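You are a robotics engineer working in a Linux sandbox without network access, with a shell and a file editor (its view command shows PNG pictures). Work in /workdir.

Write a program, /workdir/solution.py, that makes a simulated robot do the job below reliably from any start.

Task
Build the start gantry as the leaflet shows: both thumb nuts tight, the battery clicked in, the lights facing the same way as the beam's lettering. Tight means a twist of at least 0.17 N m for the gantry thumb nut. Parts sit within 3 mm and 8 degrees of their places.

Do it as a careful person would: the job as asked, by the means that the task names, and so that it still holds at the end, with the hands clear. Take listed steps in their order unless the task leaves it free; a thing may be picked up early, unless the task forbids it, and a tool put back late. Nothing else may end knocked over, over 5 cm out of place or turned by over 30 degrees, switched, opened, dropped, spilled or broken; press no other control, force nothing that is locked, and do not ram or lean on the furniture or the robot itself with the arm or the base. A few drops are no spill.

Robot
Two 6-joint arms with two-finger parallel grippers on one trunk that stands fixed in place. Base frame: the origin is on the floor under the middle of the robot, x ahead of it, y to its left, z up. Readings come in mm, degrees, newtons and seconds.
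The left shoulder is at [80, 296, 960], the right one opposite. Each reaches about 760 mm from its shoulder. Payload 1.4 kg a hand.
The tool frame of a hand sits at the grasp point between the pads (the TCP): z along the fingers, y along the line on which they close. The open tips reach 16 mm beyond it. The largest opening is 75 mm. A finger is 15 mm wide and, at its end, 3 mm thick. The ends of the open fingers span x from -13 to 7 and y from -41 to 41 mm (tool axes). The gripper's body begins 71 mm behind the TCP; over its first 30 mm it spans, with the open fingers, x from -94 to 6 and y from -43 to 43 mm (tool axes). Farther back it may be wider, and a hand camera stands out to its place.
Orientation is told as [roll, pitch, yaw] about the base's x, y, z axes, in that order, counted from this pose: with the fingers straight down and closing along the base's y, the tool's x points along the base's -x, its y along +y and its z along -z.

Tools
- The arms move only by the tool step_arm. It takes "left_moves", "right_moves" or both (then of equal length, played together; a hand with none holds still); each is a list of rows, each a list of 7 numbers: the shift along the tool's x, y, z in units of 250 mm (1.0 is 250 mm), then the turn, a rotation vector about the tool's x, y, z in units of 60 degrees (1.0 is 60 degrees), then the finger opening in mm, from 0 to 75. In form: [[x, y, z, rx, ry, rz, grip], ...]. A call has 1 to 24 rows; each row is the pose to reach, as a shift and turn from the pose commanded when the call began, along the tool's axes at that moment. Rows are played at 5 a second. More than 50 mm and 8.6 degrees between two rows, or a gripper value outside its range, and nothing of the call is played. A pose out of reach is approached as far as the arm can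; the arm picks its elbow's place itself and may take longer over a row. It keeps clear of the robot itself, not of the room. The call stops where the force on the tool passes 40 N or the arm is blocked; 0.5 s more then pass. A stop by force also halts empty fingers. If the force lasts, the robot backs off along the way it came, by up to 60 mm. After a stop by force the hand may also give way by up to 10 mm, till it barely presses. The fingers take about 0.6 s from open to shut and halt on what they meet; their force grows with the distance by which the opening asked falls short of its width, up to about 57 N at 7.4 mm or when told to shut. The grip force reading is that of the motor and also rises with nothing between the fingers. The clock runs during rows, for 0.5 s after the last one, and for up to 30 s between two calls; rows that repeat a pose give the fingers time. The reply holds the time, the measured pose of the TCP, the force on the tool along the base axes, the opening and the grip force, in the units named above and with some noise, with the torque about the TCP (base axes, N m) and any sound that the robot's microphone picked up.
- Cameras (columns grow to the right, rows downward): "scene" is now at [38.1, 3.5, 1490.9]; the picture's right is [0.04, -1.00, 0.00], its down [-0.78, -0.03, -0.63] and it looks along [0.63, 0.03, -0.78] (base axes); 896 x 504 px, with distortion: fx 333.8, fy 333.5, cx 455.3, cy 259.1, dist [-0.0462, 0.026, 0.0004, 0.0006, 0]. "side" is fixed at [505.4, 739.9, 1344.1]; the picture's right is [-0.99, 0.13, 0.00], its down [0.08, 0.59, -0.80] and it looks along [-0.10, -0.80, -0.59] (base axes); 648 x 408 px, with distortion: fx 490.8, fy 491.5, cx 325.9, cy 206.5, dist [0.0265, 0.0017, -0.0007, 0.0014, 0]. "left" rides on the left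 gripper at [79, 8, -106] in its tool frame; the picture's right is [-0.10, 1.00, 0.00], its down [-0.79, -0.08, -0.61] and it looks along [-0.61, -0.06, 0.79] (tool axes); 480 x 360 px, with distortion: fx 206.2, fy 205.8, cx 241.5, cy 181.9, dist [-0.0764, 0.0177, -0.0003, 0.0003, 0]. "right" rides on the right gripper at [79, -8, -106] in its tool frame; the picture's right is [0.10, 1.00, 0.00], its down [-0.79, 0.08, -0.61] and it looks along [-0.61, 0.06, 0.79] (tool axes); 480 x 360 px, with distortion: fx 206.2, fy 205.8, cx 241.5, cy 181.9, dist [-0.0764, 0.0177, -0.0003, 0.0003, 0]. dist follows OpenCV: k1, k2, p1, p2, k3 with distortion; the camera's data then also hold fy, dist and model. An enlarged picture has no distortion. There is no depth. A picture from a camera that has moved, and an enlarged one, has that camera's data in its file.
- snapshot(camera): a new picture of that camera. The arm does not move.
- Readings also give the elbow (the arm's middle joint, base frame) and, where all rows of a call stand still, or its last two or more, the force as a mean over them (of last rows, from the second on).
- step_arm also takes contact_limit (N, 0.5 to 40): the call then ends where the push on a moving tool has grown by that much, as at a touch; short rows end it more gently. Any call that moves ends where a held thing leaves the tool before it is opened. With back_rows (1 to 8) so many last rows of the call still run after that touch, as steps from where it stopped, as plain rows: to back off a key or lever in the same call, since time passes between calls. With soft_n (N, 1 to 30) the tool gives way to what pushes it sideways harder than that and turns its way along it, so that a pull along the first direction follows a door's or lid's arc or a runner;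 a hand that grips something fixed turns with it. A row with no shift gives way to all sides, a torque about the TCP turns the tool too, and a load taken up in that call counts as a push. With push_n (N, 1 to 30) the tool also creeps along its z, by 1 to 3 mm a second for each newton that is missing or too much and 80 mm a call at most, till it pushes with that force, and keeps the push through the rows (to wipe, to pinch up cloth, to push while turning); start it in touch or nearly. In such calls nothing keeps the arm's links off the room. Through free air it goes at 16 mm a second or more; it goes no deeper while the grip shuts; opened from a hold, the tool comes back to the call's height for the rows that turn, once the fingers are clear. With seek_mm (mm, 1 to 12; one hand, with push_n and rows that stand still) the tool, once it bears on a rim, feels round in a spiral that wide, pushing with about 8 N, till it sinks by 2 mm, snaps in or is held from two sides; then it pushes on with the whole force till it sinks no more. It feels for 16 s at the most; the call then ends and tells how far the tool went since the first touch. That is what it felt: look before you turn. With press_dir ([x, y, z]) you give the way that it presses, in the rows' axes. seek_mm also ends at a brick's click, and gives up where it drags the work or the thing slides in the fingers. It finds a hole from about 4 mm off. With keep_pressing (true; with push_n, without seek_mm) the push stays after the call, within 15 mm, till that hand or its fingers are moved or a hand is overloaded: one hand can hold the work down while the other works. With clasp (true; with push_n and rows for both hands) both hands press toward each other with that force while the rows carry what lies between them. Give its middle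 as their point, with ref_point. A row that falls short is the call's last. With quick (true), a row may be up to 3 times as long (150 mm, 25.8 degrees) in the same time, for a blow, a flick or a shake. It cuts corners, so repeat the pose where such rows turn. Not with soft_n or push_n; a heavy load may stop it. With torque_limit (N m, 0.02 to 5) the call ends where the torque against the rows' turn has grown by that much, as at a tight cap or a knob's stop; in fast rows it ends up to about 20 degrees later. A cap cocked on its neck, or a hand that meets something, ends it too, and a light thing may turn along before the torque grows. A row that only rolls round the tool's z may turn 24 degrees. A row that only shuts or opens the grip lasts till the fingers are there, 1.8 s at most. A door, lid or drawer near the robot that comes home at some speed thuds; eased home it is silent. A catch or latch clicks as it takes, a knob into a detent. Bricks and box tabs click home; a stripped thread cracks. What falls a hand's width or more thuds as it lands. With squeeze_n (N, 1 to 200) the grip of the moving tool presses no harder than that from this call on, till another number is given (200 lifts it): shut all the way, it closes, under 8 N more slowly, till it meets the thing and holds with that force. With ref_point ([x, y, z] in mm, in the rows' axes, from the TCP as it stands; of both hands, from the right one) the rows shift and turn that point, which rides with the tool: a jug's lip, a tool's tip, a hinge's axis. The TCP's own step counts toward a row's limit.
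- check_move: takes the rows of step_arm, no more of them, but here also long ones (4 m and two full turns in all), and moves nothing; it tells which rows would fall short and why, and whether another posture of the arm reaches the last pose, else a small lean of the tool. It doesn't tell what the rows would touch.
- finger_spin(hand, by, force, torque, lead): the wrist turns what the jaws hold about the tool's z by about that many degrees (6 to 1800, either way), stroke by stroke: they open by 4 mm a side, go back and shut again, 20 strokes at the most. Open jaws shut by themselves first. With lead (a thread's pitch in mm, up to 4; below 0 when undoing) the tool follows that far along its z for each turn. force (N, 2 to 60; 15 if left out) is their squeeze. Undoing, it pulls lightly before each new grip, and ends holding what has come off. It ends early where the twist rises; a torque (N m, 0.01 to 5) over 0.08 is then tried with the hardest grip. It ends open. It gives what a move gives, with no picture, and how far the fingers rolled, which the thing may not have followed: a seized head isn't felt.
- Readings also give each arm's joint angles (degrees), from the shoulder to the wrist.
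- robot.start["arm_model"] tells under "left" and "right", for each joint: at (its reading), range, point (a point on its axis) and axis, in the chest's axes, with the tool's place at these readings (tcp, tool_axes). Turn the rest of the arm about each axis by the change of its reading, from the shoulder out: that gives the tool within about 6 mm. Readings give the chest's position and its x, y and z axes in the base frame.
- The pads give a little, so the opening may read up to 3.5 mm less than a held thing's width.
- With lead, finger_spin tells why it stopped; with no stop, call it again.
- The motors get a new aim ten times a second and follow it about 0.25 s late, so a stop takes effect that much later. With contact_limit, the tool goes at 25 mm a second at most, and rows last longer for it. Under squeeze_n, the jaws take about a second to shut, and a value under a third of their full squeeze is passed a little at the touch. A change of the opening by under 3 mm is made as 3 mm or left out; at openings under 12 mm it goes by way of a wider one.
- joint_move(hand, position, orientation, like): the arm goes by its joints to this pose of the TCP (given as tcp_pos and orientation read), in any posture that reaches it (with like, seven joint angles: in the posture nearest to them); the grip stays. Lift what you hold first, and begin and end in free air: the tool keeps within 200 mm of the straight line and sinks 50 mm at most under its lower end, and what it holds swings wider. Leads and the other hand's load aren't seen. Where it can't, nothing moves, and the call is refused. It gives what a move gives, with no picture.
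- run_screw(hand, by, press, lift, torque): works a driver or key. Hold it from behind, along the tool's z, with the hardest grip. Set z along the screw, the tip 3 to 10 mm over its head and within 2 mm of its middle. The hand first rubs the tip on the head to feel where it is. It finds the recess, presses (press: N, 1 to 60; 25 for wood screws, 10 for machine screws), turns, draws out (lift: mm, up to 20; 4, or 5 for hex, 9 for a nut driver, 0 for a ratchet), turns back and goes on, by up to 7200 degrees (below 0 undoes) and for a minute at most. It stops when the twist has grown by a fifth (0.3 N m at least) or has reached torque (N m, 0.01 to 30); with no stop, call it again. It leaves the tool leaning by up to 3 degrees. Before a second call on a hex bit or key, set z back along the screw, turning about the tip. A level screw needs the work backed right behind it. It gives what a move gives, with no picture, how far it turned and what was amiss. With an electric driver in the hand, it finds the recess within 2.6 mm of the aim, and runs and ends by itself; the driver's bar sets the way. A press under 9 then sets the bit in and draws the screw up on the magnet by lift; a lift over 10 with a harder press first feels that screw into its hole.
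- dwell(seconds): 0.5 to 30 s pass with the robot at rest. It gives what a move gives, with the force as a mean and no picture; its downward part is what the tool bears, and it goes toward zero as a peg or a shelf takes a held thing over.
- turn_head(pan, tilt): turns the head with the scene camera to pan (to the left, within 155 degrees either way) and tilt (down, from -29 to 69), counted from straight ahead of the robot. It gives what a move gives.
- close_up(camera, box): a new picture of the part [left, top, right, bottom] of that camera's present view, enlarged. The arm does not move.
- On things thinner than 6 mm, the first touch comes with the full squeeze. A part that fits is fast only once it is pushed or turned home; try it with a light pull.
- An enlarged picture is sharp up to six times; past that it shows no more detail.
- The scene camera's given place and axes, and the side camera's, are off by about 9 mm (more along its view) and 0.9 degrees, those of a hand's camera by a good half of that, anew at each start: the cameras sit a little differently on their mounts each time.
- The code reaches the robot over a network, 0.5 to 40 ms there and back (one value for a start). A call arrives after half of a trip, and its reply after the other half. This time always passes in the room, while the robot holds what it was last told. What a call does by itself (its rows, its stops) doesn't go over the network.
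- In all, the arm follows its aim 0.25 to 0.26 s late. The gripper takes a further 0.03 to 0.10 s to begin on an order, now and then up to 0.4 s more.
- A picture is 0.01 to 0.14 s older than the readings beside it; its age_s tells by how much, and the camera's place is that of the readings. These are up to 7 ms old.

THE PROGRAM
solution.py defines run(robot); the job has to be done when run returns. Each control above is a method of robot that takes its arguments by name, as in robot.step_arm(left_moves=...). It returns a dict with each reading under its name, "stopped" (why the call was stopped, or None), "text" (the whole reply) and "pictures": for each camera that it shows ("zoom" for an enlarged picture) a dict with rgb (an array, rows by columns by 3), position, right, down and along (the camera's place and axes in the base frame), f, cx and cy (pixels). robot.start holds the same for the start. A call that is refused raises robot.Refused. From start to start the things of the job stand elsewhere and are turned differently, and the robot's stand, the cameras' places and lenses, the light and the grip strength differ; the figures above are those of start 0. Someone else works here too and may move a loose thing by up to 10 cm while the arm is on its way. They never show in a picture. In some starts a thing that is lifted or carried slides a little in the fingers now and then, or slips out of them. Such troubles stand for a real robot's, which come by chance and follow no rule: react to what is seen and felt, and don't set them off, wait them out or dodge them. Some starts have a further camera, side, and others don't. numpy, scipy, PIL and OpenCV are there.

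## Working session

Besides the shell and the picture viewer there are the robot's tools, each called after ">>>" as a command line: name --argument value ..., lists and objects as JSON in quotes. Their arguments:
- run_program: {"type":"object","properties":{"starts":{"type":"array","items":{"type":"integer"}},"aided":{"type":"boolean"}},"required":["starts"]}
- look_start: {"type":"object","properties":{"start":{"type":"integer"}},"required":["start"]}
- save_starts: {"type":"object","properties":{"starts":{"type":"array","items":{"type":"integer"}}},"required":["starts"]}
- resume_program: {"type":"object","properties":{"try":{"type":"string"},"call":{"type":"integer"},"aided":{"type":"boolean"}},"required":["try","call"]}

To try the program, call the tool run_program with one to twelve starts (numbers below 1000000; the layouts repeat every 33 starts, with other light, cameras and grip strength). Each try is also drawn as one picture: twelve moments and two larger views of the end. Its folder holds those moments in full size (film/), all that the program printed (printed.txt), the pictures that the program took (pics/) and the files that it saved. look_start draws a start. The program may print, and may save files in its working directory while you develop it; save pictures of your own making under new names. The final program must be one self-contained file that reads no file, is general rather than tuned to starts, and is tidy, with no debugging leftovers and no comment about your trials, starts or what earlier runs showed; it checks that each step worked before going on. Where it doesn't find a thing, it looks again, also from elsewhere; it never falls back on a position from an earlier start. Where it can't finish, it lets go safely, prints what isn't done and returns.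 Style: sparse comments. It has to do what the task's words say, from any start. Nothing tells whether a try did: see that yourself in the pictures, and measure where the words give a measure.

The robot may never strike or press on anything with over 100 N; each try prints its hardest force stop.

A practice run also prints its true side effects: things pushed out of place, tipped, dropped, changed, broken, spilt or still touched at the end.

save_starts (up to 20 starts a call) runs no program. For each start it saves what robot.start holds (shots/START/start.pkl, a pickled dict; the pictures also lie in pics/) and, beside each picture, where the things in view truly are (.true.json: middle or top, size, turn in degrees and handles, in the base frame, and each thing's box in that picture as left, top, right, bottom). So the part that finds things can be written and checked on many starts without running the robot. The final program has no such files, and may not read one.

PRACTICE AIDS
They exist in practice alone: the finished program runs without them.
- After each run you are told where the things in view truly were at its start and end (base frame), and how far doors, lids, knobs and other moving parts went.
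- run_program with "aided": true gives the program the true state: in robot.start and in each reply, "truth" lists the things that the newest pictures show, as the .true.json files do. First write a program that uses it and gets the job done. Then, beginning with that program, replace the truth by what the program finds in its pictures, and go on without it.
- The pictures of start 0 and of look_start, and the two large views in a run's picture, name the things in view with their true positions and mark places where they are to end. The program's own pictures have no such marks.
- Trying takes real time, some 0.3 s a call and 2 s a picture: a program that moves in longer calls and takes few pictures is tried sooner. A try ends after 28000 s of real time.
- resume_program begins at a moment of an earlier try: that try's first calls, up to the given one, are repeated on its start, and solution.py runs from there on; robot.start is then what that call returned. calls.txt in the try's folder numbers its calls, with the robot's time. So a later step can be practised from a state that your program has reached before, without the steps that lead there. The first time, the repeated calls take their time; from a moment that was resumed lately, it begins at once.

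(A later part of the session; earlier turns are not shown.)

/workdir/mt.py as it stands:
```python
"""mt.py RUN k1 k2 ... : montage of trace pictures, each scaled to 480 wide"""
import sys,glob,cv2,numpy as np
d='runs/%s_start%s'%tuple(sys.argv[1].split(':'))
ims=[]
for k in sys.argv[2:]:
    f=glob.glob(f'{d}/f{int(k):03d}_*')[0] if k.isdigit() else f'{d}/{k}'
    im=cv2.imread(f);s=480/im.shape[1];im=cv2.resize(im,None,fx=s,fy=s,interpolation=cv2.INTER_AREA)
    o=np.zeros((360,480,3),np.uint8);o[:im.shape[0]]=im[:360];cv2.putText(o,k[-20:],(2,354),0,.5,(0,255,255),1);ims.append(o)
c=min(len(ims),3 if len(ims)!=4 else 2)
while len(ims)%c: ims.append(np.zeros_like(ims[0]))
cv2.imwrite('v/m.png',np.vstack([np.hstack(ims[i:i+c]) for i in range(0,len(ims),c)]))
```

```bash
cd /workdir; cat lg.sh; ls runs/042_start250 | grep -v '^f[0-9]\|^ck' | head; grep -nE "^ ?f(1[0-4][0-9]|09[0-9])" <(./lg.sh 042 250 a) | cut -c1-170 | head -70
```

```text
#!/bin/bash
# lg.sh RUN START [a]: notes of a run (a = with vision lines)
f=runs/$1_start$2/log.txt; [ -f $f ] || { echo "no $f"; exit; }
if [ -z "$3" ]; then grep -v '^      f' $f; else cat $f; fi | sed -E 's/ +/ /g; s/\[ /[/g; s/([0-9]\.[0-9])[0-9]+/\1/g' | cut -c1-150
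calls.txt
film
film.png
log.pkl
log.txt
pics
printed.txt
solution.py
121: f090 248 t303 left tower 1 b0.7 c0.3 L613 [0.3 2.3 -0.4 0.1 1.9 -0.4]
122: f091 250 t303 right base b0.8 c0.8 L2892 [-0.1 0. 2.5 -0. -2. 0. ]
123: f092 250 t303 right tower 1 b0.7 c0.6 L600 [0.1 -2.8 1.8 -0.4 -2. 0.2]
126: f093 255 t307 left base b0.4 c0.0 L95 [-5.5 1.8 -0.4 0.1 -0. -0.2]
127: f094 255 t307 left tower 1 b0.7 c0.3 L628 [0.7 5.5 0.2 0.3 2. -0.1]
128: f095 257 t307 right base b0.8 c0.8 L2771 [-0.2 -0.1 1.8 -0.1 -2. 0. ]
129: f096 257 t307 right tower 1 b0.7 c0.7 L603 [-0.4 -2. 0.1 0. -2. 0.3]
130: f097 264 t313 left base b0.4 c0.0 L94 [-0.7 1. -0.4 0.1 0.1 0. ]
131: f098 264 t313 left tower 1 b0.7 c0.2 L622 [0.3 1.9 -0.2 0.2 2. -0.2]
132: f099 266 t313 right base b0.8 c0.8 L2823 [0. 0.1 1.7 -0. -2. 0. ]
133: f100 266 t313 right tower 1 b0.7 c0.6 L604 [0. -1.8 -0.1 -0.3 -1.9 0.2]
137: f101 270 t319 left base b0.5 c0.0 L107 [-4.1 -0.4 0.5 -0.1 -0.2 -1.1]
138: f102 270 t319 left tower 1 b0.7 c0.3 L620 [0. 1.8 0.1 0.1 2. -0.2]
139: f103 272 t319 right base b0.8 c0.8 L2856 [-0. 0.1 1.6 -0. -1.9 0. ]
140: f104 272 t319 right tower 1 b0.7 c0.6 L599 [0.2 -2.1 1.2 -0.3 -2. 0.3]
143: f105 277 t323 left base b0.3 c0.0 L95 [-0.3 0.9 -0.4 0.1 0. 0. ]
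144: f106 277 t323 left tower 1 b0.7 c0.3 L629 [0.4 4.2 0.2 0.4 2. -0.2]
145: f107 279 t323 right base b0.8 c0.8 L2821 [-0.1 0.1 1.2 0. -1.9 0. ]
146: f108 279 t323 right tower 1 b0.7 c0.6 L603 [0.2 -1.1 -0.1 -0. -2. 0.3]
147: f109 284 t327 left base b0.6 c0.0 L86 [-4.7 2.6 -0.6 0.2 -0.1 -0.2]
148: f110 284 t327 left tower 1 b0.7 c0.3 L623 [-0.1 1.1 0.1 0. 1.9 -0.3]
149: f111 286 t327 right base b0.8 c0.8 L2786 [-0. 0. 1.2 0. -1.9 0. ]
150: f112 286 t327 right tower 1 b0.7 c0.7 L599 [-0. -1.4 -0.2 -0.1 -1.8 0.3]
151: f113 291 t330 left base b0.4 c0.0 L81 [-0.1 1.9 -0.8 0.2 0.1 0.1]
152: f114 291 t330 left tower 1 b0.7 c0.3 L626 [-0. 1.3 0.1 0.1 1.8 -0.2]
153: f115 293 t330 right base b0.8 c0.8 L2826 [-0. 0. 1.2 0. -1.8 0. ]
154: f116 293 t330 right tower 1 b0.7 c0.6 L601 [0.2 -1.2 -0.3 -0.1 -1.9 0.3]
158: f117 297 t337 left base b0.4 c0.0 L94 [-3.2 3. -0.3 0. -0.1 -0.9]
159: f118 297 t337 left tower 1 b0.7 c0.2 L623 [-0.1 1.2 0.2 0.2 1.8 -0.4]
160: f119 299 t337 right base b0.8 c0.8 L2887 [-0. 0. 1.2 0. -1.8 0. ]
161: f120 299 t337 right tower 1 b0.7 c0.6 L596 [0.5 -1.7 1.3 -0.4 -1.9 0.2]
164: f121 304 t340 left base b0.5 c0.0 L82 [-2.2 2.3 -1. 0.2 0. -0. ]
165: f122 304 t340 left tower 1 b0.7 c0.3 L630 [0. 3.5 -0.1 0.2 1.9 -0.1]
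166: f123 306 t340 right base b0.8 c0.8 L2787 [-0.1 -0.1 1.1 -0. -1.8 0. ]
167: f124 306 t340 right tower 1 b0.7 c0.6 L603 [-0.2 -0.6 -0.3 0.1 -1.8 0.3]
168: f125 310 t343 left base b0.4 c0.0 L89 [0.1 0.8 -0.5 0.1 0.1 0.1]
169: f126 310 t343 left tower 1 b0.7 c0.3 L620 [0.2 0.6 0.2 0. 1.7 -0.3]
170: f127 312 t343 right base b0.8 c0.8 L2787 [0. 0.1 0.9 0. -1.7 0. ]
171: f128 312 t343 right tower 1 b0.7 c0.6 L598 [0. -0.9 -0.3 -0.2 -1.8 0.2]
175: f129 316 t350 left base b0.4 c0.0 L92 [0.7 3.6 -0.8 0.2 0.1 0.1]
176: f130 316 t350 left tower 1 b0.7 c0.2 L625 [-0. 1. 0.2 0.3 1.7 -0.2]
177: f131 318 t350 right base b0.8 c0.8 L2851 [-0. 0. 0.9 -0. -1.7 0. ]
178: f132 318 t350 right tower 1 b0.7 c0.6 L598 [0.2 -1.4 1.2 -0.5 -1.7 0.2]
181: f133 323 t353 left base b0.6 c0.0 L86 [-3.9 1.1 -0.4 0.1 -0.1 -0.2]
182: f134 323 t353 left tower 1 b0.7 c0.3 L627 [0.3 2.9 -0.2 0.3 1.7 -0.3]
183: f135 325 t353 right base b0.8 c0.8 L2715 [-0.2 -0.2 1. -0.1 -1.7 -0. ]
184: f136 325 t353 right tower 1 b0.7 c0.7 L598 [-0.3 -0.2 0. 0.1 -1.6 0. ]
185: f137 333 t359 left base b0.4 c0.0 L81 [0. 2.2 -1.1 0.3 0.1 0.1]
186: f138 333 t359 left tower 1 b0.7 c0.2 L625 [0.2 0.2 -0. 0.1 1.7 -0.1]
187: f139 335 t359 right base b0.8 c0.8 L2853 [0. 0.2 0.7 0. -1.7 0. ]
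188: f140 335 t359 right tower 1 b0.7 c0.6 L603 [0. -0.9 -0.4 -0.1 -1.7 0.2]
189: f141 339 t362 left base b0.3 c0.0 L89 [0.1 0.4 -0.2 0. 0.1 0. ]
190: f142 339 t362 left tower 1 b0.7 c0.3 L626 [0. 0.9 0.4 0.1 1.7 -0.2]
191: f143 341 t362 right base b0.8 c0.8 L2864 [-0.1 0. 0.7 0. -1.5 0. ]
192: f144 341 t362 right tower 1 b0.7 c0.6 L606 [0.1 -0.8 -0.3 -0.1 -1.7 0.2]
196: f145 345 t369 left base b0.3 c0.0 L100 [0.4 0.1 -0. 0. 0.1 0.1]
197: f146 345 t369 left tower 1 b0.7 c0.3 L626 [-0.1 0.8 0.2 0.3 1.6 -0.2]
198: f147 347 t369 right base b0.8 c0.8 L2925 [-0. -0. 0.7 -0. -1.6 0. ]
199: f148 347 t369 right tower 1 b0.7 c0.6 L601 [-0. -1.1 0.9 -0.5 -1.6 0.1]
205: f149 360 t381 scene tower 1 b0.7 c0.8 L753 [0. 0. 0. 0. 0. 0.] id
```

```bash
cd /workdir; ./lg.sh 042 250 a | grep -E "^ ?f0[678][0-9]" | cut -c1-170; python3 mt.py 042:250 93 94 95 96 98 100
```

```text
 f060 167 t217 left tower 1 b0.7 c0.4 L564 [0.3 -0.2 -0. -0.1 -0.1 -0. ]
 f061 168 t217 left base b0.7 c0.7 L1028 [-5. -0.3 1. 0.4 1.3 -0. ]
 f062 172 t224 right base b0.7 c0.7 L1102 [12.6 -0.6 2.1 0.1 -2.8 -0.9]
 f063 180 t230 scene tower 1 b0.3 c0.8 L890 [0. 0. 0. 0. 0. 0.] id
 f064 181 t230 scene tower 1 b0.7 c0.9 L876 [0. 0. 0. 0. 0. 0.] id
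 f065 188 t242 left tower 2 b0.7 c0.9 L476 [-0.8 -1.2 1.1 -0.2 -0.3 -1.2] id
 f066 188 t242 left tower 2 b0.7 c0.9 L488 [-0.7 -1. 0.7 -0.1 -0.2 -0.4]
 f067 191 t245 left tower 2 b0.8 c0.8 L515 [0.1 1.4 0.2 0. -0. -0.3]
 f068 193 t246 left tower 2 b0.8 c0.9 L440 [0.2 0. 0.7 -0.1 -0.2 -0.1]
 f069 196 t249 left tower 2 b0.8 c0.9 L443 [-0.7 0. 0. 0. 0.5 0. ]
 f070 199 t252 left tower 2 b0.8 c0.9 L441 [0.5 0.2 0. 0.1 -0.3 -0.2]
 f071 209 t262 left tower 2 b0.8 c0.8 L500 [-0.7 1.1 0.2 0.7 -0.1 0.2] id
 f072 209 t262 left tower 2 b0.8 c0.8 L500 [-0.7 1.1 0.2 0.7 -0. 0.1]
 f073 213 t267 left tower 1 b0.8 c0.9 L612 [-0.8 -1.1 -1.3 -0.7 -0.2 -1.2] id
 f074 213 t267 left tower 1 b0.8 c0.9 L624 [-0.7 -1. -1.3 -0.4 -0.7 -1.1]
 f075 216 t270 left tower 1 b0.8 c0.9 L612 [-0.3 -0.2 -0. 0.3 0.2 -0.3]
 f076 218 t272 left tower 1 b0.8 c0.7 L615 [-0.1 0. 0.2 0.1 0.2 -0.1]
 f077 223 t277 left tower 1 b0.8 c0.9 L611 [0.4 0.3 0. -0.1 0.4 0.2]
 f078 227 t286 left tower 1 b0.7 c0.3 L610 [0. 0. -0. 0.2 -0. 0.2]
 f079 228 t286 left base b0.5 c0.0 L43 [-4.8 -4.3 0.3 -0.1 0. -0.6]
 f080 231 t290 right base b0.8 c0.8 L2168 [-6. -1.8 2.8 -0. -2.1 0.8]
 f081 234 t292 left base b0.6 c0.0 L97 [-7.5 0.8 -0.4 0.1 0.3 -0.1]
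 f082 234 t292 left tower 1 b0.7 c0.4 L613 [0. 0.2 0.1 -0. 0.1 -0. ]
 f083 236 t292 right base b0.8 c0.8 L2871 [0. -0.1 2.9 0. -2.1 -0. ]
 f084 236 t292 right tower 1 b0.7 c0.7 L600 [0. -2.6 1.2 -0.3 -2.2 0.5]
 f085 241 t295 left base b0.4 c0.0 L82 [-0.7 4.1 -1.7 0.4 0.2 0.2]
 f086 241 t295 left tower 1 b0.7 c0.3 L626 [0.2 2.5 -1. 0.2 2. -0.2]
 f087 243 t295 right base b0.8 c0.8 L2826 [-0. 0. 2.6 0. -2.1 0. ]
 f088 243 t295 right tower 1 b0.7 c0.6 L607 [-0.4 -2.3 0.5 -0.2 -1.9 0.4]
 f089 248 t303 left base b0.6 c0.0 L84 [-3.6 6.6 -1.5 0.3 0. -0.8]
```

View /workdir/v/m.png

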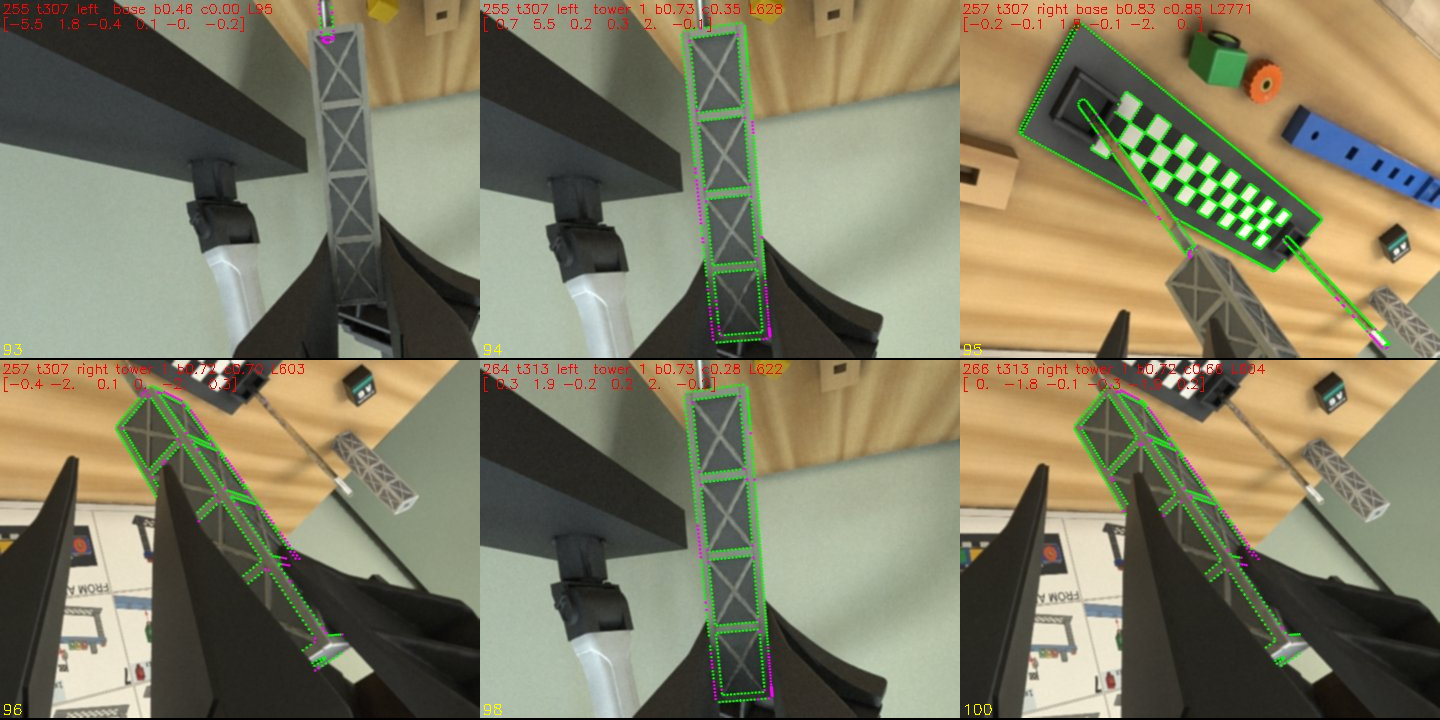

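```bash
cd /workdir; sed -n 328,712p src/i_build.py
```

```text
    # ------------------------------------------------------------ fitting the parts

    def at_home(self, name):
        """Whether a part is believed to be in its own seat, the right way round."""
        return (name in self.placed and self.belief.parent[name] == self.seats[name].parent
                and any(np.allclose(S[:2], self.placed[name][:2]) for S in self.seats[name].poses))

    def mount(self, name):
        """Fetches a part, by way of the table or a spare hole where it needs another grasp, and fits it."""
        seat = self.seats[name]
        for _ in range(8):
            hand = self.holder(name)
            if hand:
                seats = self.free_seats(name)
                costs = self.fitness(hand, name, self.pose(seat.parent) @ seats, **self.needs(name))
                self.attempts[name] += 1
                if np.isfinite(costs.min()) and self.attempts[name] < 3:
                    return self.insert(name, hand, seats[costs.argmin()])
                self.attempts[name] = 0
                self.grasps[name].shun(inv(self.belief.local[name]), 0.3)
                self.put_down(name, hand)
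            self.survey()
            if name not in self.eyes.known:
                self.search([name])
            if name not in self.eyes.known:
                raise Trouble(f'the {name} was not found')
            goals = self.pose(seat.parent) @ self.free_seats(name)
            route = functools.partial(self.route_for, name, self.layout(name), goals, None, ())
            move = route()
            if move is None:
                if self.unblock(name, route):
                    continue
                self.eyes.doubted.update(self.near([(name, self.pose(name))], 80))
                raise Trouble(f'no way was found to bring the {name} to its place')
            self.note(f'== {name}: {move.hand} cost {move.cost:.1f} tilt {math.acos(-(self.pose(name) @ move.twin @ self.grasps[name].poses[move.grasp])[2, 2]) / RAD:.0f} stop {None if move.stop is None else move.stop[:3, 3]}')  #D
            if name != 'battery' or self.belief.parent[name] is None:
                self.transfer(name, move)
            elif self.press_again(name, move):
                return
        raise Trouble(f'the {name} was not brought into a fit grasp')

    def press_again(self, name, move):
        """Grips a part that seems to stand too high in its socket, and presses it. Returns whether it is home."""
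        seat = self.seats[name]
        self.pick(name, move)
        self.arms[move.hand].clicked = False
        S = min(seat.poses, key=lambda S: abs(self.offset(name, S)[5]))
        if not (self.within(name, S, seat.entry + 2) and self.click_in(move.hand, name, S, [move.hand + ' camera'])):
            return False
        self.release(move.hand, name, seat.parent)
        self.belief.put(name, seat.parent, S, seat.play)
        self.placed[name] = S
        self.fast.add(name)
        return True

    def offset(self, name, S):
        """How a part lies against a seat, in the parent's axes."""
        return gap(inv(self.pose(self.seats[name].parent)) @ self.pose(name), S)

    def jostle(self):
        self.belief.loosen('base', variance((1, 1, 0.02), (0.02, 0.02, 0.4)))

    def tool(self, name, S, height):
        """The pose of the tool that holds a part so high over its seat."""
        return raised(self.pose(self.seats[name].parent) @ S, height) @ inv(self.belief.local[name])

    def mouths(self, name, S):
        seat = self.seats[name]
        return apply(raised(self.pose(seat.parent) @ S, seat.entry), seat.tips)

    def watch(self, cameras, name, S):
        """Measures a part and its parent together, close up where they meet. Returns whether a camera saw both."""
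        eyes, parent, both = self.eyes, self.seats[name].parent, False
        for camera in cameras:
            close = eyes.picture(camera, np.vstack([eyes.corners(name), self.mouths(name, S)]),
                                 6 + 2 * eyes.spread(camera, name))
            found = eyes.measure([eyes.picture(camera, eyes.corners(parent), 6), close], parent)
            if self.holder(name):
                if self.arms[self.holder(name)].width < 8:
                    raise Trouble(f'the {name} has slipped')
                self.belief.loosen(name, sliding(0.15, 0.2))
                both |= bool(eyes.pursue([close], name, sliding(3, 4)) and found)
            else:
                both |= bool(eyes.measure([close], name) and found)
        return both

    def post_witness(self, hand, name, S):
        """Brings the other hand's camera to where it sees from the side what this hand's sees only in depth."""
        arm, other, seat = self.arms[hand], OTHER[hand], self.seats[name]
        mouths, tool = self.mouths(name, S), self.tool(name, S, seat.entry + 3)
        point, (q, low) = mouths.mean(0), arm.path([tool, self.tool(name, S, 0)])
        options = np.array(self.viewpoints(other, point, 240 + 0.4 * np.ptp(mouths[:, 1]), 25, (0.1, 0.7)))
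        if len(options):
            options = options[World(self.eyes, other, [], low).clearance(options, self.arms[other].width) > 20]
        if not len(options):
            return [hand + ' camera', SCENE]
        eyes = (fk(other, options) @ tf(MOUNT))[:, :3, 3]
        merit = np.linalg.norm(np.cross(unit(eyes - point), unit(apply(tool, MOUNT) - point)), axis=1)
        merit -= np.linspace(0, 0.15, len(options))
        for shape, T in [(Balls(hand, q, arm.width), tf()), (self.eyes.shape(hand), tool)] + [
                (self.things[thing].shape, T) for thing, T in self.layout(seat.parent)]:
            for spot in point + np.outer((3, 12), EZ):
                merit -= 0.4 * shape.hides(apply(inv(T), eyes), apply(inv(T), spot))
        self.note(f'witness merit {merit.max():.2f} of {len(options)} from {eyes[merit.argmax()] - point}')  #D
        self.travel(other, options[merit.argmax()])
        self.look(other, 'base')
        return [hand + ' camera', other + ' camera']

    def line_up(self, hand, name, S, cameras, aside):
        """Holds a part just over its mouth, so that the shoulder alone would lower it in."""
        arm, entry = self.arms[hand], self.seats[name].entry
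        for k in range(4):
            below = entry - self.offset(name, S)[2]
            if k == 0 or below > 4:
                arm.line(*[raised(arm.pose, below + 7)] * int(below > 4), self.tool(name, S, entry + 7), speed=8)
            if not self.watch(cameras, name, S) and not self.watch([SCENE], name, S):
                raise Trouble(f'the {name} was not seen over its place')
            tip = self.belief.local[name][:3, 3]
            way = arm.arc(tip)
            if arm.settle(tf(3 * way + aside) @ self.tool(name, S, entry), tip, 0.3 + 0.05 * k, 1.3, 1.2,
                          0.25 if name == 'beam' else 1.2, way=way):
                break
        self.note(f'aligned {k} {self.offset(name, S) / SC} way {way[:2]} sd {np.sqrt(np.diag(self.belief.doubt(self.seats[name].parent, name))) / SC}')  #D

    def within(self, name, S, height):
        """Whether a part is in line with its seat, and lower over it than that."""
        off = self.offset(name, S)
        return off[2] < height and np.linalg.norm(off[:2]) < 4

    def enter(self, hand, name, S, cameras, leeway):
        """Lowers a part into its mouth, and rubs it about if it bears on the rim. Returns whether it is in."""
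        arm, inside, tip = self.arms[hand], self.seats[name].inside, self.belief.local[name][:3, 3]
        arm.sink(12, tip)
        if self.offset(name, S)[2] > self.seats[name].entry + 1:
            arm.sink(12, tip)
        self.note(f'sunk {self.offset(name, S) / SC}')  #D
        if not self.within(name, S, inside):
            arm.wiggle(tip, 1.5, 4)
            self.note(f'wiggled {self.offset(name, S) / SC}')  #D
        self.jostle()
        self.watch(cameras, name, S)
        self.note(f'seen {self.offset(name, S) / SC}')  #D
        entered = self.within(name, S, inside + leeway)
        self.feel(name, S, entered)
        return entered

    def feel(self, name, S, entered):
        """Mends the one thing that the hand's camera judges badly, a part's distance, by what the part has met."""
        seat, off = self.seats[name], self.offset(name, S)
        if len(seat.tips) == 1 and name != 'battery' and (entered or abs(off[2] - seat.entry) < 5):
            sight = np.r_[2 * unit(self.belief.local[name][:3, 3] - MOUNT) * (1, 0, 1), 0, 0, 0]
            self.belief.loosen(name, np.outer(sight, sight))
            felt = tf(S[:3, 3] + (seat.entry - 0.4) * EZ, turn(off[3:]) @ S[:3, :3])
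            self.belief.observe(seat.parent, name, felt,
                                np.linalg.inv(variance((0.5, 0.5, 1e3) if entered else (1e3, 1e3, 0.5), 1e3)))
            self.note(f'felt {self.offset(name, S) / SC}')  #D

    def run_home(self, hand, name, S, cameras):
        """Takes a part that has entered all the way down. Returns whether it got there."""
        arm, tip = self.arms[hand], self.belief.local[name][:3, 3]
        for level in (90, 14, 0):
            if level < self.offset(name, S)[2] - 8:
                arm.line(self.tool(name, S, level), speed=8)
                self.jostle()
                self.watch(cameras, name, S)
                self.note(f'lowered {self.offset(name, S) / SC}')  #D
        for again in range(3):
            if again:
                arm.wiggle(tip, 1.5, 6)
            arm.press(8, tip)
            self.jostle()
            self.watch(cameras, name, S)
            self.note(f'pressed {self.offset(name, S) / SC}')  #D
            if self.within(name, S, 1.8 + 0.5 * again):
                return True
        return False

    def click_in(self, hand, name, S, cameras):
        """Presses a part that stands in its socket harder and harder. Returns whether it clicked home."""
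        arm, tip = self.arms[hand], self.belief.local[name][:3, 3]
        self.park(OTHER[hand])
        with contextlib.suppress(Stopped):
            for force in range(9, 37, 3):
                if arm.clicked:
                    break
                arm.press(force, tip)
                self.note(f'pressed {force} {self.offset(name, S) / SC} {arm.reply[hand + "_contact_force"]}')  #D
        arm.relax()
        self.jostle()
        if arm.clicked:
            print(f'The {name} clicked in.')
            self.fast.add(name)
        return arm.clicked or (self.watch(cameras, name, S) and self.within(name, S, 1.5))

    def latch(self, hand, name, S, cameras):
        """Clicks in a part that has just entered; one that has sunk home without meeting its catch is upside down."""
        arm = self.arms[hand]
        if self.within(name, S, 2.5) and not arm.clicked:
            arm.line(raised(arm.pose, 25), speed=8)
            self.belief.relabel(name, END_OVER_END)
            raise Trouble(f'the {name} is upside down')
        return self.click_in(hand, name, S, cameras)

    def lead_in(self, hand, name, S, cameras):
        """Tries till a part is home, a little more aside each time; draws it out again if it will not go."""
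        arm, finish = self.arms[hand], self.latch if name == 'battery' else self.run_home
        arm.clicked = False
        try:
            for attempt in range(5):
                self.line_up(hand, name, S, cameras, rz(2.4 * attempt) @ EX * 0.3 * attempt * (attempt > 1))
                if self.enter(hand, name, S, cameras, 0.35 * attempt) and finish(hand, name, S, cameras):
                    return
                arm.relax()
                arm.regain()
            raise Trouble(f'the {name} did not go in')
        except Trouble:
            arm.line(raised(arm.pose, max(self.seats[name].entry + 12 - self.offset(name, S)[2], 5)), speed=8)
            raise

    def insert(self, name, hand, S):
        arm, seat = self.arms[hand], self.seats[name]
        self.park(OTHER[hand])
        self.travel(hand, arm.path([self.tool(name, S, seat.entry + 20)])[0])
        self.check_hold(hand, name)
        self.look(hand, seat.parent)
        cameras = self.post_witness(hand, name, S)
        self.placed[name] = S
        self.lead_in(hand, name, S, cameras)
        arm.relax()
        self.jostle()
        self.release(hand, name, seat.parent)
        if not self.sits(name, cameras):
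            raise Trouble(f'the {name} does not sit in its place')

    def onlookers(self, name, cameras):
        """Cameras that may show a part: these, the head's, and then the hands' from one place after another."""
        yield cameras
        yield [SCENE]
        for hand in sorted(SIDE, key=lambda hand: -SIDE[hand] * self.pose(name)[1, 3]):
            self.park(OTHER[hand])
            for q in self.viewpoints(hand, self.eyes.corners(name).mean(0), 220, 25, (0.3, 0.9), name)[:9:4]:
                self.travel(hand, q)
                yield [hand + ' camera']

    def sits(self, name, cameras=()):
        """Looks whether a part sits where it was last placed; one that was made fast need not be made out."""
        seat, S, sightings = self.seats[name], self.placed[name], 0
        self.belief.put(name, seat.parent, S, variance((1, 1, 2), (2, 2, 3)))
        self.eyes.known += [name] * (name not in self.eyes.known)
        for cameras in self.onlookers(name, cameras):
            seen, wrong = self.watch(cameras, name, S), self.eyes.misturned(name)
            if wrong is not None:
                self.placed[name] = S @ wrong
                raise Changed(f'the {name} faces another way')
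            if seen:
                self.note(f'seated {cameras} {self.offset(name, S) / SC} {self.eyes.votes[name]}')  #D
                if self.within(name, S, 2.5) and np.linalg.norm(self.offset(name, S)[3:5]) < 6 * RAD:
                    self.belief.put(name, seat.parent, S, seat.play)
                    return True
                sightings += 1
                if sightings == 3:
                    break
        if sightings:
            self.fast.discard(name)
            del self.placed[name]
        elif name not in self.fast:
            self.lose(name)
        return name in self.fast

    # ------------------------------------------------------------ making parts fast

    def stroke(self, hand, name):
        """The joint angles of the longest clockwise stroke round a nut, and the grasp that begins it."""
        N = tf(self.pose(name)[:3, 3])
        angles = np.arange(360, -361, -7.8) * RAD
        tools = np.array([N @ tf(R=rz(a)) @ NUT_GRASP for a in angles])
        path = self.arms[hand].solve(tools)
        good = room(path) > 0.5
        if good.any():
            good[good] = self.worlds(self.layout(name))[hand].clearance(path[good], NUT_WIDTH + OPENING) > -2
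        runs = [list(run) for ok, run in itertools.groupby(range(len(path)), lambda k: good[k]) if ok]
        run = max(runs, key=len, default=[])
        return tools[run], path[run]

    def tighten(self, hand, name):
        """Twists a nut harder and harder in a firm grip. Returns whether it stood the torque."""
        arm, turned, torques = self.arms[hand], 0.0, [0.0]
        self.shut(hand, name, NUT_WIDTH)
        for k in range(40):
            turned += arm.twist(min(0.42 + 0.015 * k, 0.8), 3)
            torques.append(arm.reply[hand + '_moment'][2])
            if min(torques[-2:]) > NUT_TORQUE or turned > (50 if max(torques) > 0.15 else 12):
                break
        self.note(f'twists {np.array(torques)} turned {turned:.1f}')  #D
        arm.relax()
        if min(torques[-2:]) > NUT_TORQUE:
            print(f'The {name} stood a twist of {min(torques[-2:]):.2f} N m.')
            return True
        return False

    def screw(self, name):
        """Runs a nut down stroke by stroke, in a light grip that would slip at the seat, and then tightens it."""
        hand = max(SIDE, key=lambda hand: len(self.stroke(hand, name)[0]))
        arm, cameras = self.arms[hand], [hand + ' camera']
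        S = tf(np.r_[self.placed[name][:2, 3], NUT_SEAT])
        tools, path = self.stroke(hand, name)
        self.note(f'== screw {name} {hand} stroke {7.8 * len(path)}')  #D
        if len(path) < 6:
            raise Trouble(f'no hand can turn the {name}')
        self.park(OTHER[hand])
        self.approach(hand, name, inv(self.pose(name)) @ tools[2], NUT_WIDTH + OPENING)
        stalled = False
        for _ in range(4000 // len(path) // 7):
            tools, path = self.stroke(hand, name)
            arm.settle(tools[0], across=1.5, up=1.2, tilt=3, yaw=25, tries=2)
            if stalled and self.tighten(hand, name):
                break
            self.shut(hand, name, NUT_WIDTH, 14)
            commands, way = arm.commands(self.stroke(hand, name)[1][1 + 4 * stalled:], -3)
            try:
                arm.send(commands[:-1], way, torque_limit=0.1)
                stalled = np.linalg.norm(gap(arm.pose, tools[-1])[:2]) > 5
            except Stopped:
                stalled = True
            self.note(f'stroke off {gap(arm.pose, tools[-1]) / SC} lag {(ik(hand, arm.aim) - arm.read)[5] / RAD:.1f} m {arm.reply[hand + "_moment"][2]}')  #D
            arm.fingers(NUT_WIDTH + OPENING)
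            self.jostle()
            self.belief.loosen(name, variance((0.1, 0.1, 0.7), (0.2, 0.2, 0)))
            self.wind_back(hand, name)
            self.watch(cameras, name, S)
            self.placed[name] = raised(S, self.offset(name, S)[2])
            stalled |= self.offset(name, S)[2] < -1
            self.note(f'   nut {self.offset(name, S)[:3]} base {self.pose("base")[:2, 3]} {heading(self.pose("base")) / RAD:.1f}')  #D
        else:
            raise Trouble(f'the {name} did not come tight')
        arm.fingers(NUT_WIDTH + OPENING)
        self.jostle()
        self.withdraw(hand)
        self.placed[name] = S
        self.fast.add(name)
        if not self.sits(name, cameras):
            raise Trouble(f'the {name} is fast, but not down on the beam')

    def wind_back(self, hand, name):
        arm, path = self.arms[hand], self.stroke(hand, name)[1]
        arm.follow(path[max(np.linalg.norm(path - arm.q, axis=1).argmin() - 1, 0)::-1], 48)

    # ------------------------------------------------------------ the whole job

    def step(self, name):
        """Does what is left to do with a part."""
        self.done.discard(name)
        self.free_hands(name)
        if name in self.placed and (name not in self.eyes.known or self.belief.parent[name] == self.seats[name].parent):
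            self.sits(name)
        if not self.at_home(name):
            self.mount(name)
        if name.startswith('nut'):
            self.screw(name)
        self.done.add(name)

    def stand_down(self):
        self.free_hands()
        for hand in SIDE:
            self.park(hand)

    def build(self):
        self.persist(self.get_ready)
        self.persist(self.make_room)
        for name in self.seats:
            self.persist(self.step, name)
        self.persist(self.stand_down)
        for name in [name for name, seat in self.seats.items() if seat.parent == 'beam']:
            self.persist(self.step, name)


def run(robot):
    builder = Builder(robot)
    for phase in (builder.build, lambda: builder.persist(builder.stand_down)):
        try:
            phase()
        except Trouble as trouble:
            print(f'Could not go on: {trouble}.')
    left = [name for name in builder.seats if name not in builder.done]
    print(f'Not done: {", ".join(left)}.' if left else 'The gantry is built.')
```

```bash
cd /workdir; cat src/d_belief.py; sed -n 1,200p src/f_eyes.py
```

```text
# ---------------------------------------------------------------- what is believed about the arms and the parts

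# Per joint: zero error, give under load, play in the gears, and what is left over at each pose.
JOINT_ERRORS = np.array([[0] * 6, [0, 0.03, 0.18, 0.1, 0.4, 0.3], [-0.16, -0.07, -0.02, -0.05, -0.1, -0.12],
                         [0] * 6]) * RAD
JOINT_DOUBTS = np.array([[1, 1.5, 2, 2.5, 1.5, 2], [0, 0.05, 0.12, 0.2, 0.3, 0.3], [0.03] * 6,
                         [0.06, 0.04, 0.04, 0.06, 0.08, 0.1]]) * RAD


class Belief:
    """A Kalman filter over the joints' errors and a tree of frames: the robot, its cameras and the things."""

    def __init__(self):
        self.cov = np.zeros((0, 0))
        self.slot, self.parent, self.local = {}, {}, {}
        self.errors, self.read, self.play = {}, {}, {}
        self.put('robot', None, tf(), variance((0, 0, 2), (0.05, 0.05, 0)))
        for hand in SIDE:
            self.reset(hand, np.diag(JOINT_DOUBTS.ravel() ** 2))
            self.errors[hand], self.play[hand] = JOINT_ERRORS.copy(), np.zeros(6)

    def reset(self, name, cov):
        if name not in self.slot:
            self.slot[name] = np.arange(len(cov)) + len(self.cov)
            self.cov = np.pad(self.cov, (0, len(cov)))
        at = self.slot[name]
        self.cov[at], self.cov[:, at] = 0, 0
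        self.cov[np.ix_(at, at)] = cov

    def put(self, name, parent, T, cov):
        self.reset(name, cov)
        self.parent[name], self.local[name] = parent, T

    def copy(self):
        return copy.deepcopy((self.cov, self.local, self.errors))

    def restore(self, saved):
        cov, local, self.errors = copy.deepcopy(saved)
        self.cov = np.pad(cov, (0, len(self.cov) - len(cov)))
        self.local.update(local)

    def loosen(self, name, cov, about=(0, 0, 0)):
        """Allows for an unseen move of a thing, turning about a point of its own."""
        M = lever(-self.local[name][:3, :3] @ about)
        self.cov[np.ix_(self.slot[name], self.slot[name])] += M @ cov @ M.T

    def moved(self, hand, q, last_way=None):
        """Takes new joint readings; `last_way` is the step by which a long move ended."""
        step = q - self.read.get(hand, q)
        self.read[hand] = q
        self.play[hand] = np.clip(self.play[hand] + step / (0.15 * RAD), -1, 1)
        if last_way is not None:
            self.play[hand] = np.where(abs(last_way) > 0.5 * RAD, np.sign(last_way), self.play[hand])
        keep = np.exp(-abs(step) / (0.4 * RAD))
        zeros, rest = self.slot[hand][:6], self.slot[hand][18:]
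        self.errors[hand][3] *= keep
        self.cov[rest] *= keep[:, None]
        self.cov[:, rest] *= keep
        self.cov[rest, rest] += (1 - keep ** 2) * JOINT_DOUBTS[3] ** 2
        self.cov[zeros, zeros] += (0.02 * RAD) ** 2 * abs(step).max()

    def misreading(self, hand, q, play):
        """By how much the joints truly stand beyond their readings there."""
        zero, give, slack, _ = self.errors[hand]
        return zero + give * loads(hand, q) + slack * play

    def joints(self, hand):
        q = self.read[hand]
        return q + self.misreading(hand, q, self.play[hand]) + self.errors[hand][3]

    def frame(self, name):
        """A frame's pose in the room, and how that is nudged by the filter's errors."""
        G = np.zeros((6, len(self.cov)))
        if name is None:
            return tf(), G
        if name in SIDE:
            q, parent = self.joints(name), 'robot'
            factors = np.r_[np.ones(6), loads(name, self.read[name]), self.play[name], np.ones(6)]
            local, own = fk(name, q), np.tile(jacobian(name, q), 4) * factors
        else:
            parent, local, own = self.parent[name], self.local[name], np.eye(6)
        outer, G = self.frame(parent)
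        G = lever(outer[:3, :3] @ local[:3, 3]) @ G
        G[:, self.slot[name]] += axes(outer) @ own
        return outer @ local, G

    def pose(self, name):
        if name in SIDE:
            return self.local['robot'] @ fk(name, self.joints(name))
        return tf() if name is None else self.pose(self.parent[name]) @ self.local[name]

    def between(self, observer, name):
        """A frame's pose in the observer's frame, and how that is nudged by the filter's errors."""
        (C, GC), (T, GT) = self.frame(observer), self.frame(name)
        return inv(C) @ T, axes(C).T @ (GT - lever(T[:3, 3] - C[:3, 3]) @ GC)

    def doubt(self, observer, name):
        """The covariance of a frame's pose against the observer's, in the room's axes."""
        A = axes(self.pose(observer)) @ self.between(observer, name)[1]
        return A @ self.cov @ A.T

    def excuse(self, name, off):
        """Allows for a sighting that is much farther off than expected. Returns the noise to add to it."""
        level = np.array([1, 1, 0, 0, 0, 1])
        if name == 'beam' and self.parent[name] == 'base':
            self.excuse('base', off * level)
            off = off * (1 - level)
        cov = np.outer(off, off) + np.diag(off ** 2)
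        free = np.zeros(6) if name in SIDE else np.ones(6) if self.parent[name] else level
        if free.any():
            A = axes(self.pose(self.parent[name]))
            self.loosen(name, A.T @ (cov * np.outer(free, free)) @ A)
        return cov * np.outer(1 - free, 1 - free)

    def shift(self, change):
        for name, at in self.slot.items():
            if name in SIDE:
                self.errors[name] += change[at].reshape(4, 6)
            else:
                self.local[name] = nudged(self.local[name], change[at])

    def observe(self, observer, name, seen, information):
        """Takes a pose that was measured in the observer's frame and axes."""
        change = np.zeros(len(self.cov))
        for _ in range(2):
            T, A = self.between(observer, name)
            gain = self.cov @ A.T @ np.linalg.solve(np.eye(6) + information @ A @ self.cov @ A.T, information)
            more = gain @ (gap(seen, T) + A @ change) - change
            self.shift(more)
            change += more
        self.cov -= gain @ A @ self.cov
        self.cov = (self.cov + self.cov.T) / 2

    def hand_over(self, name, parent):
        """From now on the thing rides with this parent."""
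        T, A = self.between(parent, name)
        F = np.eye(len(self.cov))
        F[self.slot[name]] = A
        self.cov = F @ self.cov @ F.T
        self.parent[name], self.local[name] = parent, T

    def relabel(self, name, symmetry):
        """Names a thing's pose by another of the poses that look the same."""
        at, M = self.slot[name], lever(self.local[name][:3, :3] @ symmetry[:3, 3])
        self.cov[at] = M @ self.cov[at]
        self.cov[:, at] = self.cov[:, at] @ M.T
        self.local[name] = self.local[name] @ symmetry


# ---------------------------------------------------------------- the things

UPRIGHT, LEANING, ON_CLOTH, OVER = np.eye(3), rx(-100 * RAD), ry(61.3 * RAD), rx(math.pi)
FACE_UP, FACE_DOWN, LEFT_DOWN, RIGHT_DOWN = (r(a * RAD) for r, a in ((rx, -90), (rx, 90), (ry, -90), (ry, 90)))
ANY_FACE = [(R, 360) for R in (UPRIGHT, FACE_UP, FACE_DOWN, LEFT_DOWN, RIGHT_DOWN, OVER)]
LAST_RESORT = 30


def spins(n):
    return np.array([tf(R=rz(2 * math.pi * k / n)) for k in range(n)])


class Thing:
    """A shape with what is needed to find it and to handle it.

    Its colour shows along a spine of some girth. `rests` pairs each tilt in which it can lie with the turn that
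    repeats it, `tippy` is the cost of putting it down so, `twins` are the turns that leave it looking the same,
    and `guises` the moves that nearly do. A pinch is an axis, two corners 1 mm inside the block that the fingers
    take, and the points to take it at; without points it is taken as low as the table allows.
    """

    def __init__(self, shape, colour, spine, girth, rests, pinches=(), twins=spins(1), tippy=(0,) * 6, guises=spins(1)):
        self.shape, self.colour, self.girth, self.rests = shape, colour, girth, rests
        self.pinches, self.twins, self.tippy, self.guises = pinches, twins, tippy, guises
        self.spine = np.atleast_2d(np.array(spine, float))


def nearest_twin(thing, T, wanted):
    """The symmetry by which a pose comes nearest to another."""
    return max(thing.twins, key=lambda S: np.trace(wanted[:3, :3].T @ T[:3, :3] @ S[:3, :3]))


def settled(thing, T):
    """The pose on the table that is nearest to this one."""
    R = max((R for R, _ in thing.rests), key=lambda R: max(R[2] @ (T @ S)[2, :3] for S in thing.twins))
    T = T @ max(thing.twins[::-1], key=lambda S: round(R[2] @ (T @ S)[2, :3], 3) + 1e-4 * np.trace(S))
    return resting(thing.shape, rz(heading(T[:3, :3] @ R.T)) @ R, apply(T, thing.shape.centre))


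def all_things():
    def along(a, b, n=8):
        return np.linspace(a, b, n)

    def repeats(*shifts):
        return np.array([tf()] + [tf((sign * x, sign * y, 0)) for x, y in shifts for sign in (1, -1)])

    things = {
        'leaflet': Thing(leaflet_shape(), WHITE, along((-210, 0, 0), (210, 0, 0)), 10, [(rz(-110 * RAD), 40)]),
        'base': Thing(base_shape(), CHEQUER, along((-90, 0, 5), (90, 0, 5)), 18, [(UPRIGHT, 180)], twins=spins(2),
                      guises=repeats((28, 0), (14, 14), (14, -14))),
        'beam': Thing(beam_shape(), BLUE, along((-130, 0, 10), (130, 0, 10)), 12, ANY_FACE[:3] + ANY_FACE[5:],
                      [(axis, (-50, -12, 1), (50, 12, 15), [(x, 0, 8)]) for axis, x in ((1, -2), (2, -13))],
                      tippy=(0, 0, 0, LAST_RESORT)),
        'rack': Thing(rack_shape(), SHADE, along((-78, 0, 16), (78, 0, 16), 4), 5, [(rz(60 * RAD), 60)],
                      twins=spins(2), guises=repeats((52, 0), (104, 0))),
        'battery': Thing(battery_shape(), DARK, (0, 0, 23), 12,
                         [(FACE_UP, 360), (LEFT_DOWN, 360), (UPRIGHT, 180), (OVER, 180)],
                         [(axis, (-12, -7.5, 1), (12, 7.5, 45), points) for axis, points in enumerate((
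                             [(0, 0, 23), (0, -4, 27), (0, 4, 27), (0, 0, 36)], [(0, 0, 23), (0, 0, 36)],
                             [(0, 0, 23), (0, -4, 23), (0, 4, 23)]))],
                         spins(2), (0, 0.5, 0.2, LAST_RESORT)),
        'flag': Thing(flag_shape(), WHITE, (0, 0, 22), 8, ANY_FACE[:4] + [(ON_CLOTH, 360)],
                      [(axis, (-8, -8, 13), (8, 8, 33), [(0, 0, 23), (0, 0, 28)] + edge)
                       for axis, edge in enumerate(([(0, y, 30) for y in (-5, -3, 3, 5)], []))],
                      tippy=(7, 0, 0, LAST_RESORT, 2 * LAST_RESORT), guises=spins(4))}
    for name, colour in (('red', RED), ('yellow', YELLOW), ('green', GREEN)):
        things[name + ' light'] = Thing(light_shape(colour), colour, (0, 0, 26), 11, ANY_FACE,
                                        [(0, (-11, -9, 13), (11, 9, 39), [(0, 0, 29), (0, 0, 20)]),
                                         (1, (-9, -12, 17), (9, 9, 37), [(0, -1.5, 29)])],
                                        tippy=(1, 0, 0.3, 0, 0, 0), guises=spins(2))
    for number in '12':
        things['tower ' + number] = Thing(
            tower_shape(), GREY, along((0, 0, 10), (0, 0, 110)), 11, [(UPRIGHT, 90), (LEFT_DOWN, 180)],
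            [(1, (-12, -11, 0), (12, 11, 120), [(0, 0, 108), (0, 0, 92), (0, 0, 70)])],
            np.vstack([spins(4), spins(4) @ tf((0, 0, TOWER), OVER)]), (0, LAST_RESORT))
    for number in '12':
        things['nut ' + number] = Thing(
            nut_shape(), ORANGE, (0, 0, 8), 10, [(UPRIGHT, 1), (FACE_UP, 360), (LEANING, 360), (OVER, 1)],
            [(1, (-4, -11.6, 1), (4, 11.6, NUT), [])], spins(24), (0, 4, 8, LAST_RESORT))
    return things


# ---------------------------------------------------------------- looking

MOUNT = np.array([79.5, 7.75, -106.35])
SCENE = 'scene camera'
SURPRISING = 25
END_OVER_END, HALF_TURN = tf((0, 0, 46), OVER), tf(R=rz(math.pi))
hand_model = functools.lru_cache(8)(lambda halves: hand_shape(halves / 2))


class Eyes:
    """Takes pictures, and brings the belief in line with what they show."""

    def __init__(self, robot, belief, arms, things):
        self.robot, self.belief, self.arms, self.things = robot, belief, arms, things
        self.known, self.doubted, self.phantoms, self.wood = [], set(), [], (195, 158, 104)
        self.surprise, self.merit = 0.0, 0.0
        self.votes = {name: np.zeros(len(thing.guises)) for name, thing in things.items()}
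        self.lenses = {name + ' camera': picture for name, picture in robot.start['pictures'].items()}
        for hand in SIDE:
            M = inv(read_pose(robot.start, hand)) @ camera_pose(self.lenses[hand + ' camera'])
            belief.put(hand + ' camera', hand, tf(MOUNT * (1, SIDE[hand], 1), M[:3, :3]), variance((4.5, 3, 5.5), 0.45))

    def face_table(self):
        self.robot.turn_head(pan=0, tilt=56)
        picture = self.robot.snapshot(camera='scene')['pictures']['scene']
        self.belief.put(SCENE, 'robot', camera_pose(picture), variance(8, 0.8))

    def shape(self, name):
        return hand_model(round(2 * self.arms[name].width)) if name in SIDE else self.things[name].shape

    def corners(self, name):
        return apply(self.belief.pose(name), self.shape(name).corners)

    def picture(self, camera, points=None, margin=0.0):
        """An enlarged picture that holds these points and `margin` mm round them; without points, the whole view."""
        lens, C = self.lenses[camera], self.belief.pose(camera)
        size = np.array(lens['rgb'].shape[1::-1])
        low, high = np.zeros(2), size
        if points is not None:
            c = apply(inv(C), np.atleast_2d(points))
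            depth = np.maximum(c[:, 2:], 20)
            xy = c[:, :2] / depth
            r2 = np.minimum((xy ** 2).sum(1, keepdims=True), 2.5)
            k1, k2 = lens.get('dist', (0, 0))[:2]
            uv = xy * (1 + k1 * r2 + k2 * r2 ** 2) * lens['f'] + (lens['cx'], lens['cy'])
            pad = margin * lens['f'] / depth
            low, high = np.clip((uv - pad).min(0), 0, size), np.clip((uv + pad).max(0), 0, size)
        half = size / 2 * np.clip(((high - low) / size).max(), 1 / 6, 1)
        middle = np.clip((low + high) / 2, half, size - half)
        box = [int(v) for v in np.r_[middle - half, middle + half]]
        view = View(self.robot.close_up(camera=camera.split()[0], box=box)['pictures']['zoom'], C, self.wood)
        view.camera, self.wood = camera, view.wood
        return view

    def blockers(self, view, name, centre, reach):
        """What may stand between the camera and a ball."""
        eye, found = view.pose[:3, 3], []
        way, distance = unit(centre - eye), np.linalg.norm(centre - eye)
        for other in self.known + list(SIDE):
            if other == name:
                continue
            parts = [(self.shape(other), self.belief.pose(other))]
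            if other in SIDE and not view.camera.startswith(other):
                parts.append((Balls(other, self.arms[other].q, self.arms[other].width), tf()))
            for shape, T in parts:
                d = apply(T, shape.centre) - eye
                t = np.clip(d @ way, 0, distance)
                if np.linalg.norm(d - t * way) < shape.reach + reach * t / distance:
                    found.append((shape, T))
        return found

    def spread(self, camera, name):
        """By how many millimetres the thing's outline may be off across the view."""
        T, shape = self.belief.pose(name), self.shape(name)
        cov, eye = self.belief.doubt(camera, name), self.belief.pose(camera)[:3, 3]
        ends, worst = apply(T, shape.centre + 0.5 * np.diag(np.ptp(shape.corners, axis=0))), 0.0
        for p in [T[:3, 3]] if name in SIDE else ends:
            way = unit(p - eye)
            A = (np.eye(3) - np.outer(way, way)) @ lever(p - T[:3, 3])[:3]
            worst = max(worst, np.linalg.eigvalsh(A @ cov @ A.T)[-1])
        return math.sqrt(worst)

    def measure(self, views, name, more=0.0, start=None):
        """Fits a known thing in the pictures: True if it is there, False if it isn't, None if it is out of sight.

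        `more` asks for so much more of its edges to show."""
        camera, shape, T = views[0].camera, self.shape(name), self.belief.pose(name)
        for view in views:
            view.pose = self.belief.pose(camera)
        blockers = self.blockers(views[0], name, apply(T, shape.centre), shape.reach + 20)
        if probes(views[0], shape, T, blockers, 3)[1].clip(0).sum() < 60:
            return None
        best = track(views, shape, T, self.belief.doubt(camera, name), self.spread(camera, name), blockers, start)
        if best.length < 25:
            return None
        self.trace(views, name, best, blockers)  #D
        (colour,), area = match(views[0], shape, best.pose, blockers=blockers, surround=False)
        least = max(self.least(name) + more, 0.68 * (self.weigh(camera, name, best)[1] > SURPRISING))
        shown = best.backed + 0.3 * min(colour / (area + 10), 0)
        self.merit = shown - self.least(name)
        if name == 'flag' or (name.endswith('light') and shown >= least):
            T = best.pose if shown >= least else T
            self.votes[name] += [self.facing(views[0], name, T @ S, blockers) for S in self.things[name].guises]
        if shown < least:
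            return False
        self.accept(camera, name, best)
        return True

    @staticmethod
    def facing(view, name, T, blockers):
        """1 if a light's lens or the flag's cloth is where this pose has it, -1 if not, 0 if that does not show."""
        side = unit(apply(inv(T), view.pose[:3, 3]) - (0, 0, 26.6))[1]
        if name == 'flag':
            xs, zs = np.linspace(*CLOTH[:2], 9)[1::2], np.linspace(*CLOTH[2:], 7)[1::2]
            shades = (1, 0) if side > 0 else (0, 1)
            points = [(x, 0, z) for shade in shades for i, x in enumerate(xs) for z in zs[(i + shade) % 2::2]]
```

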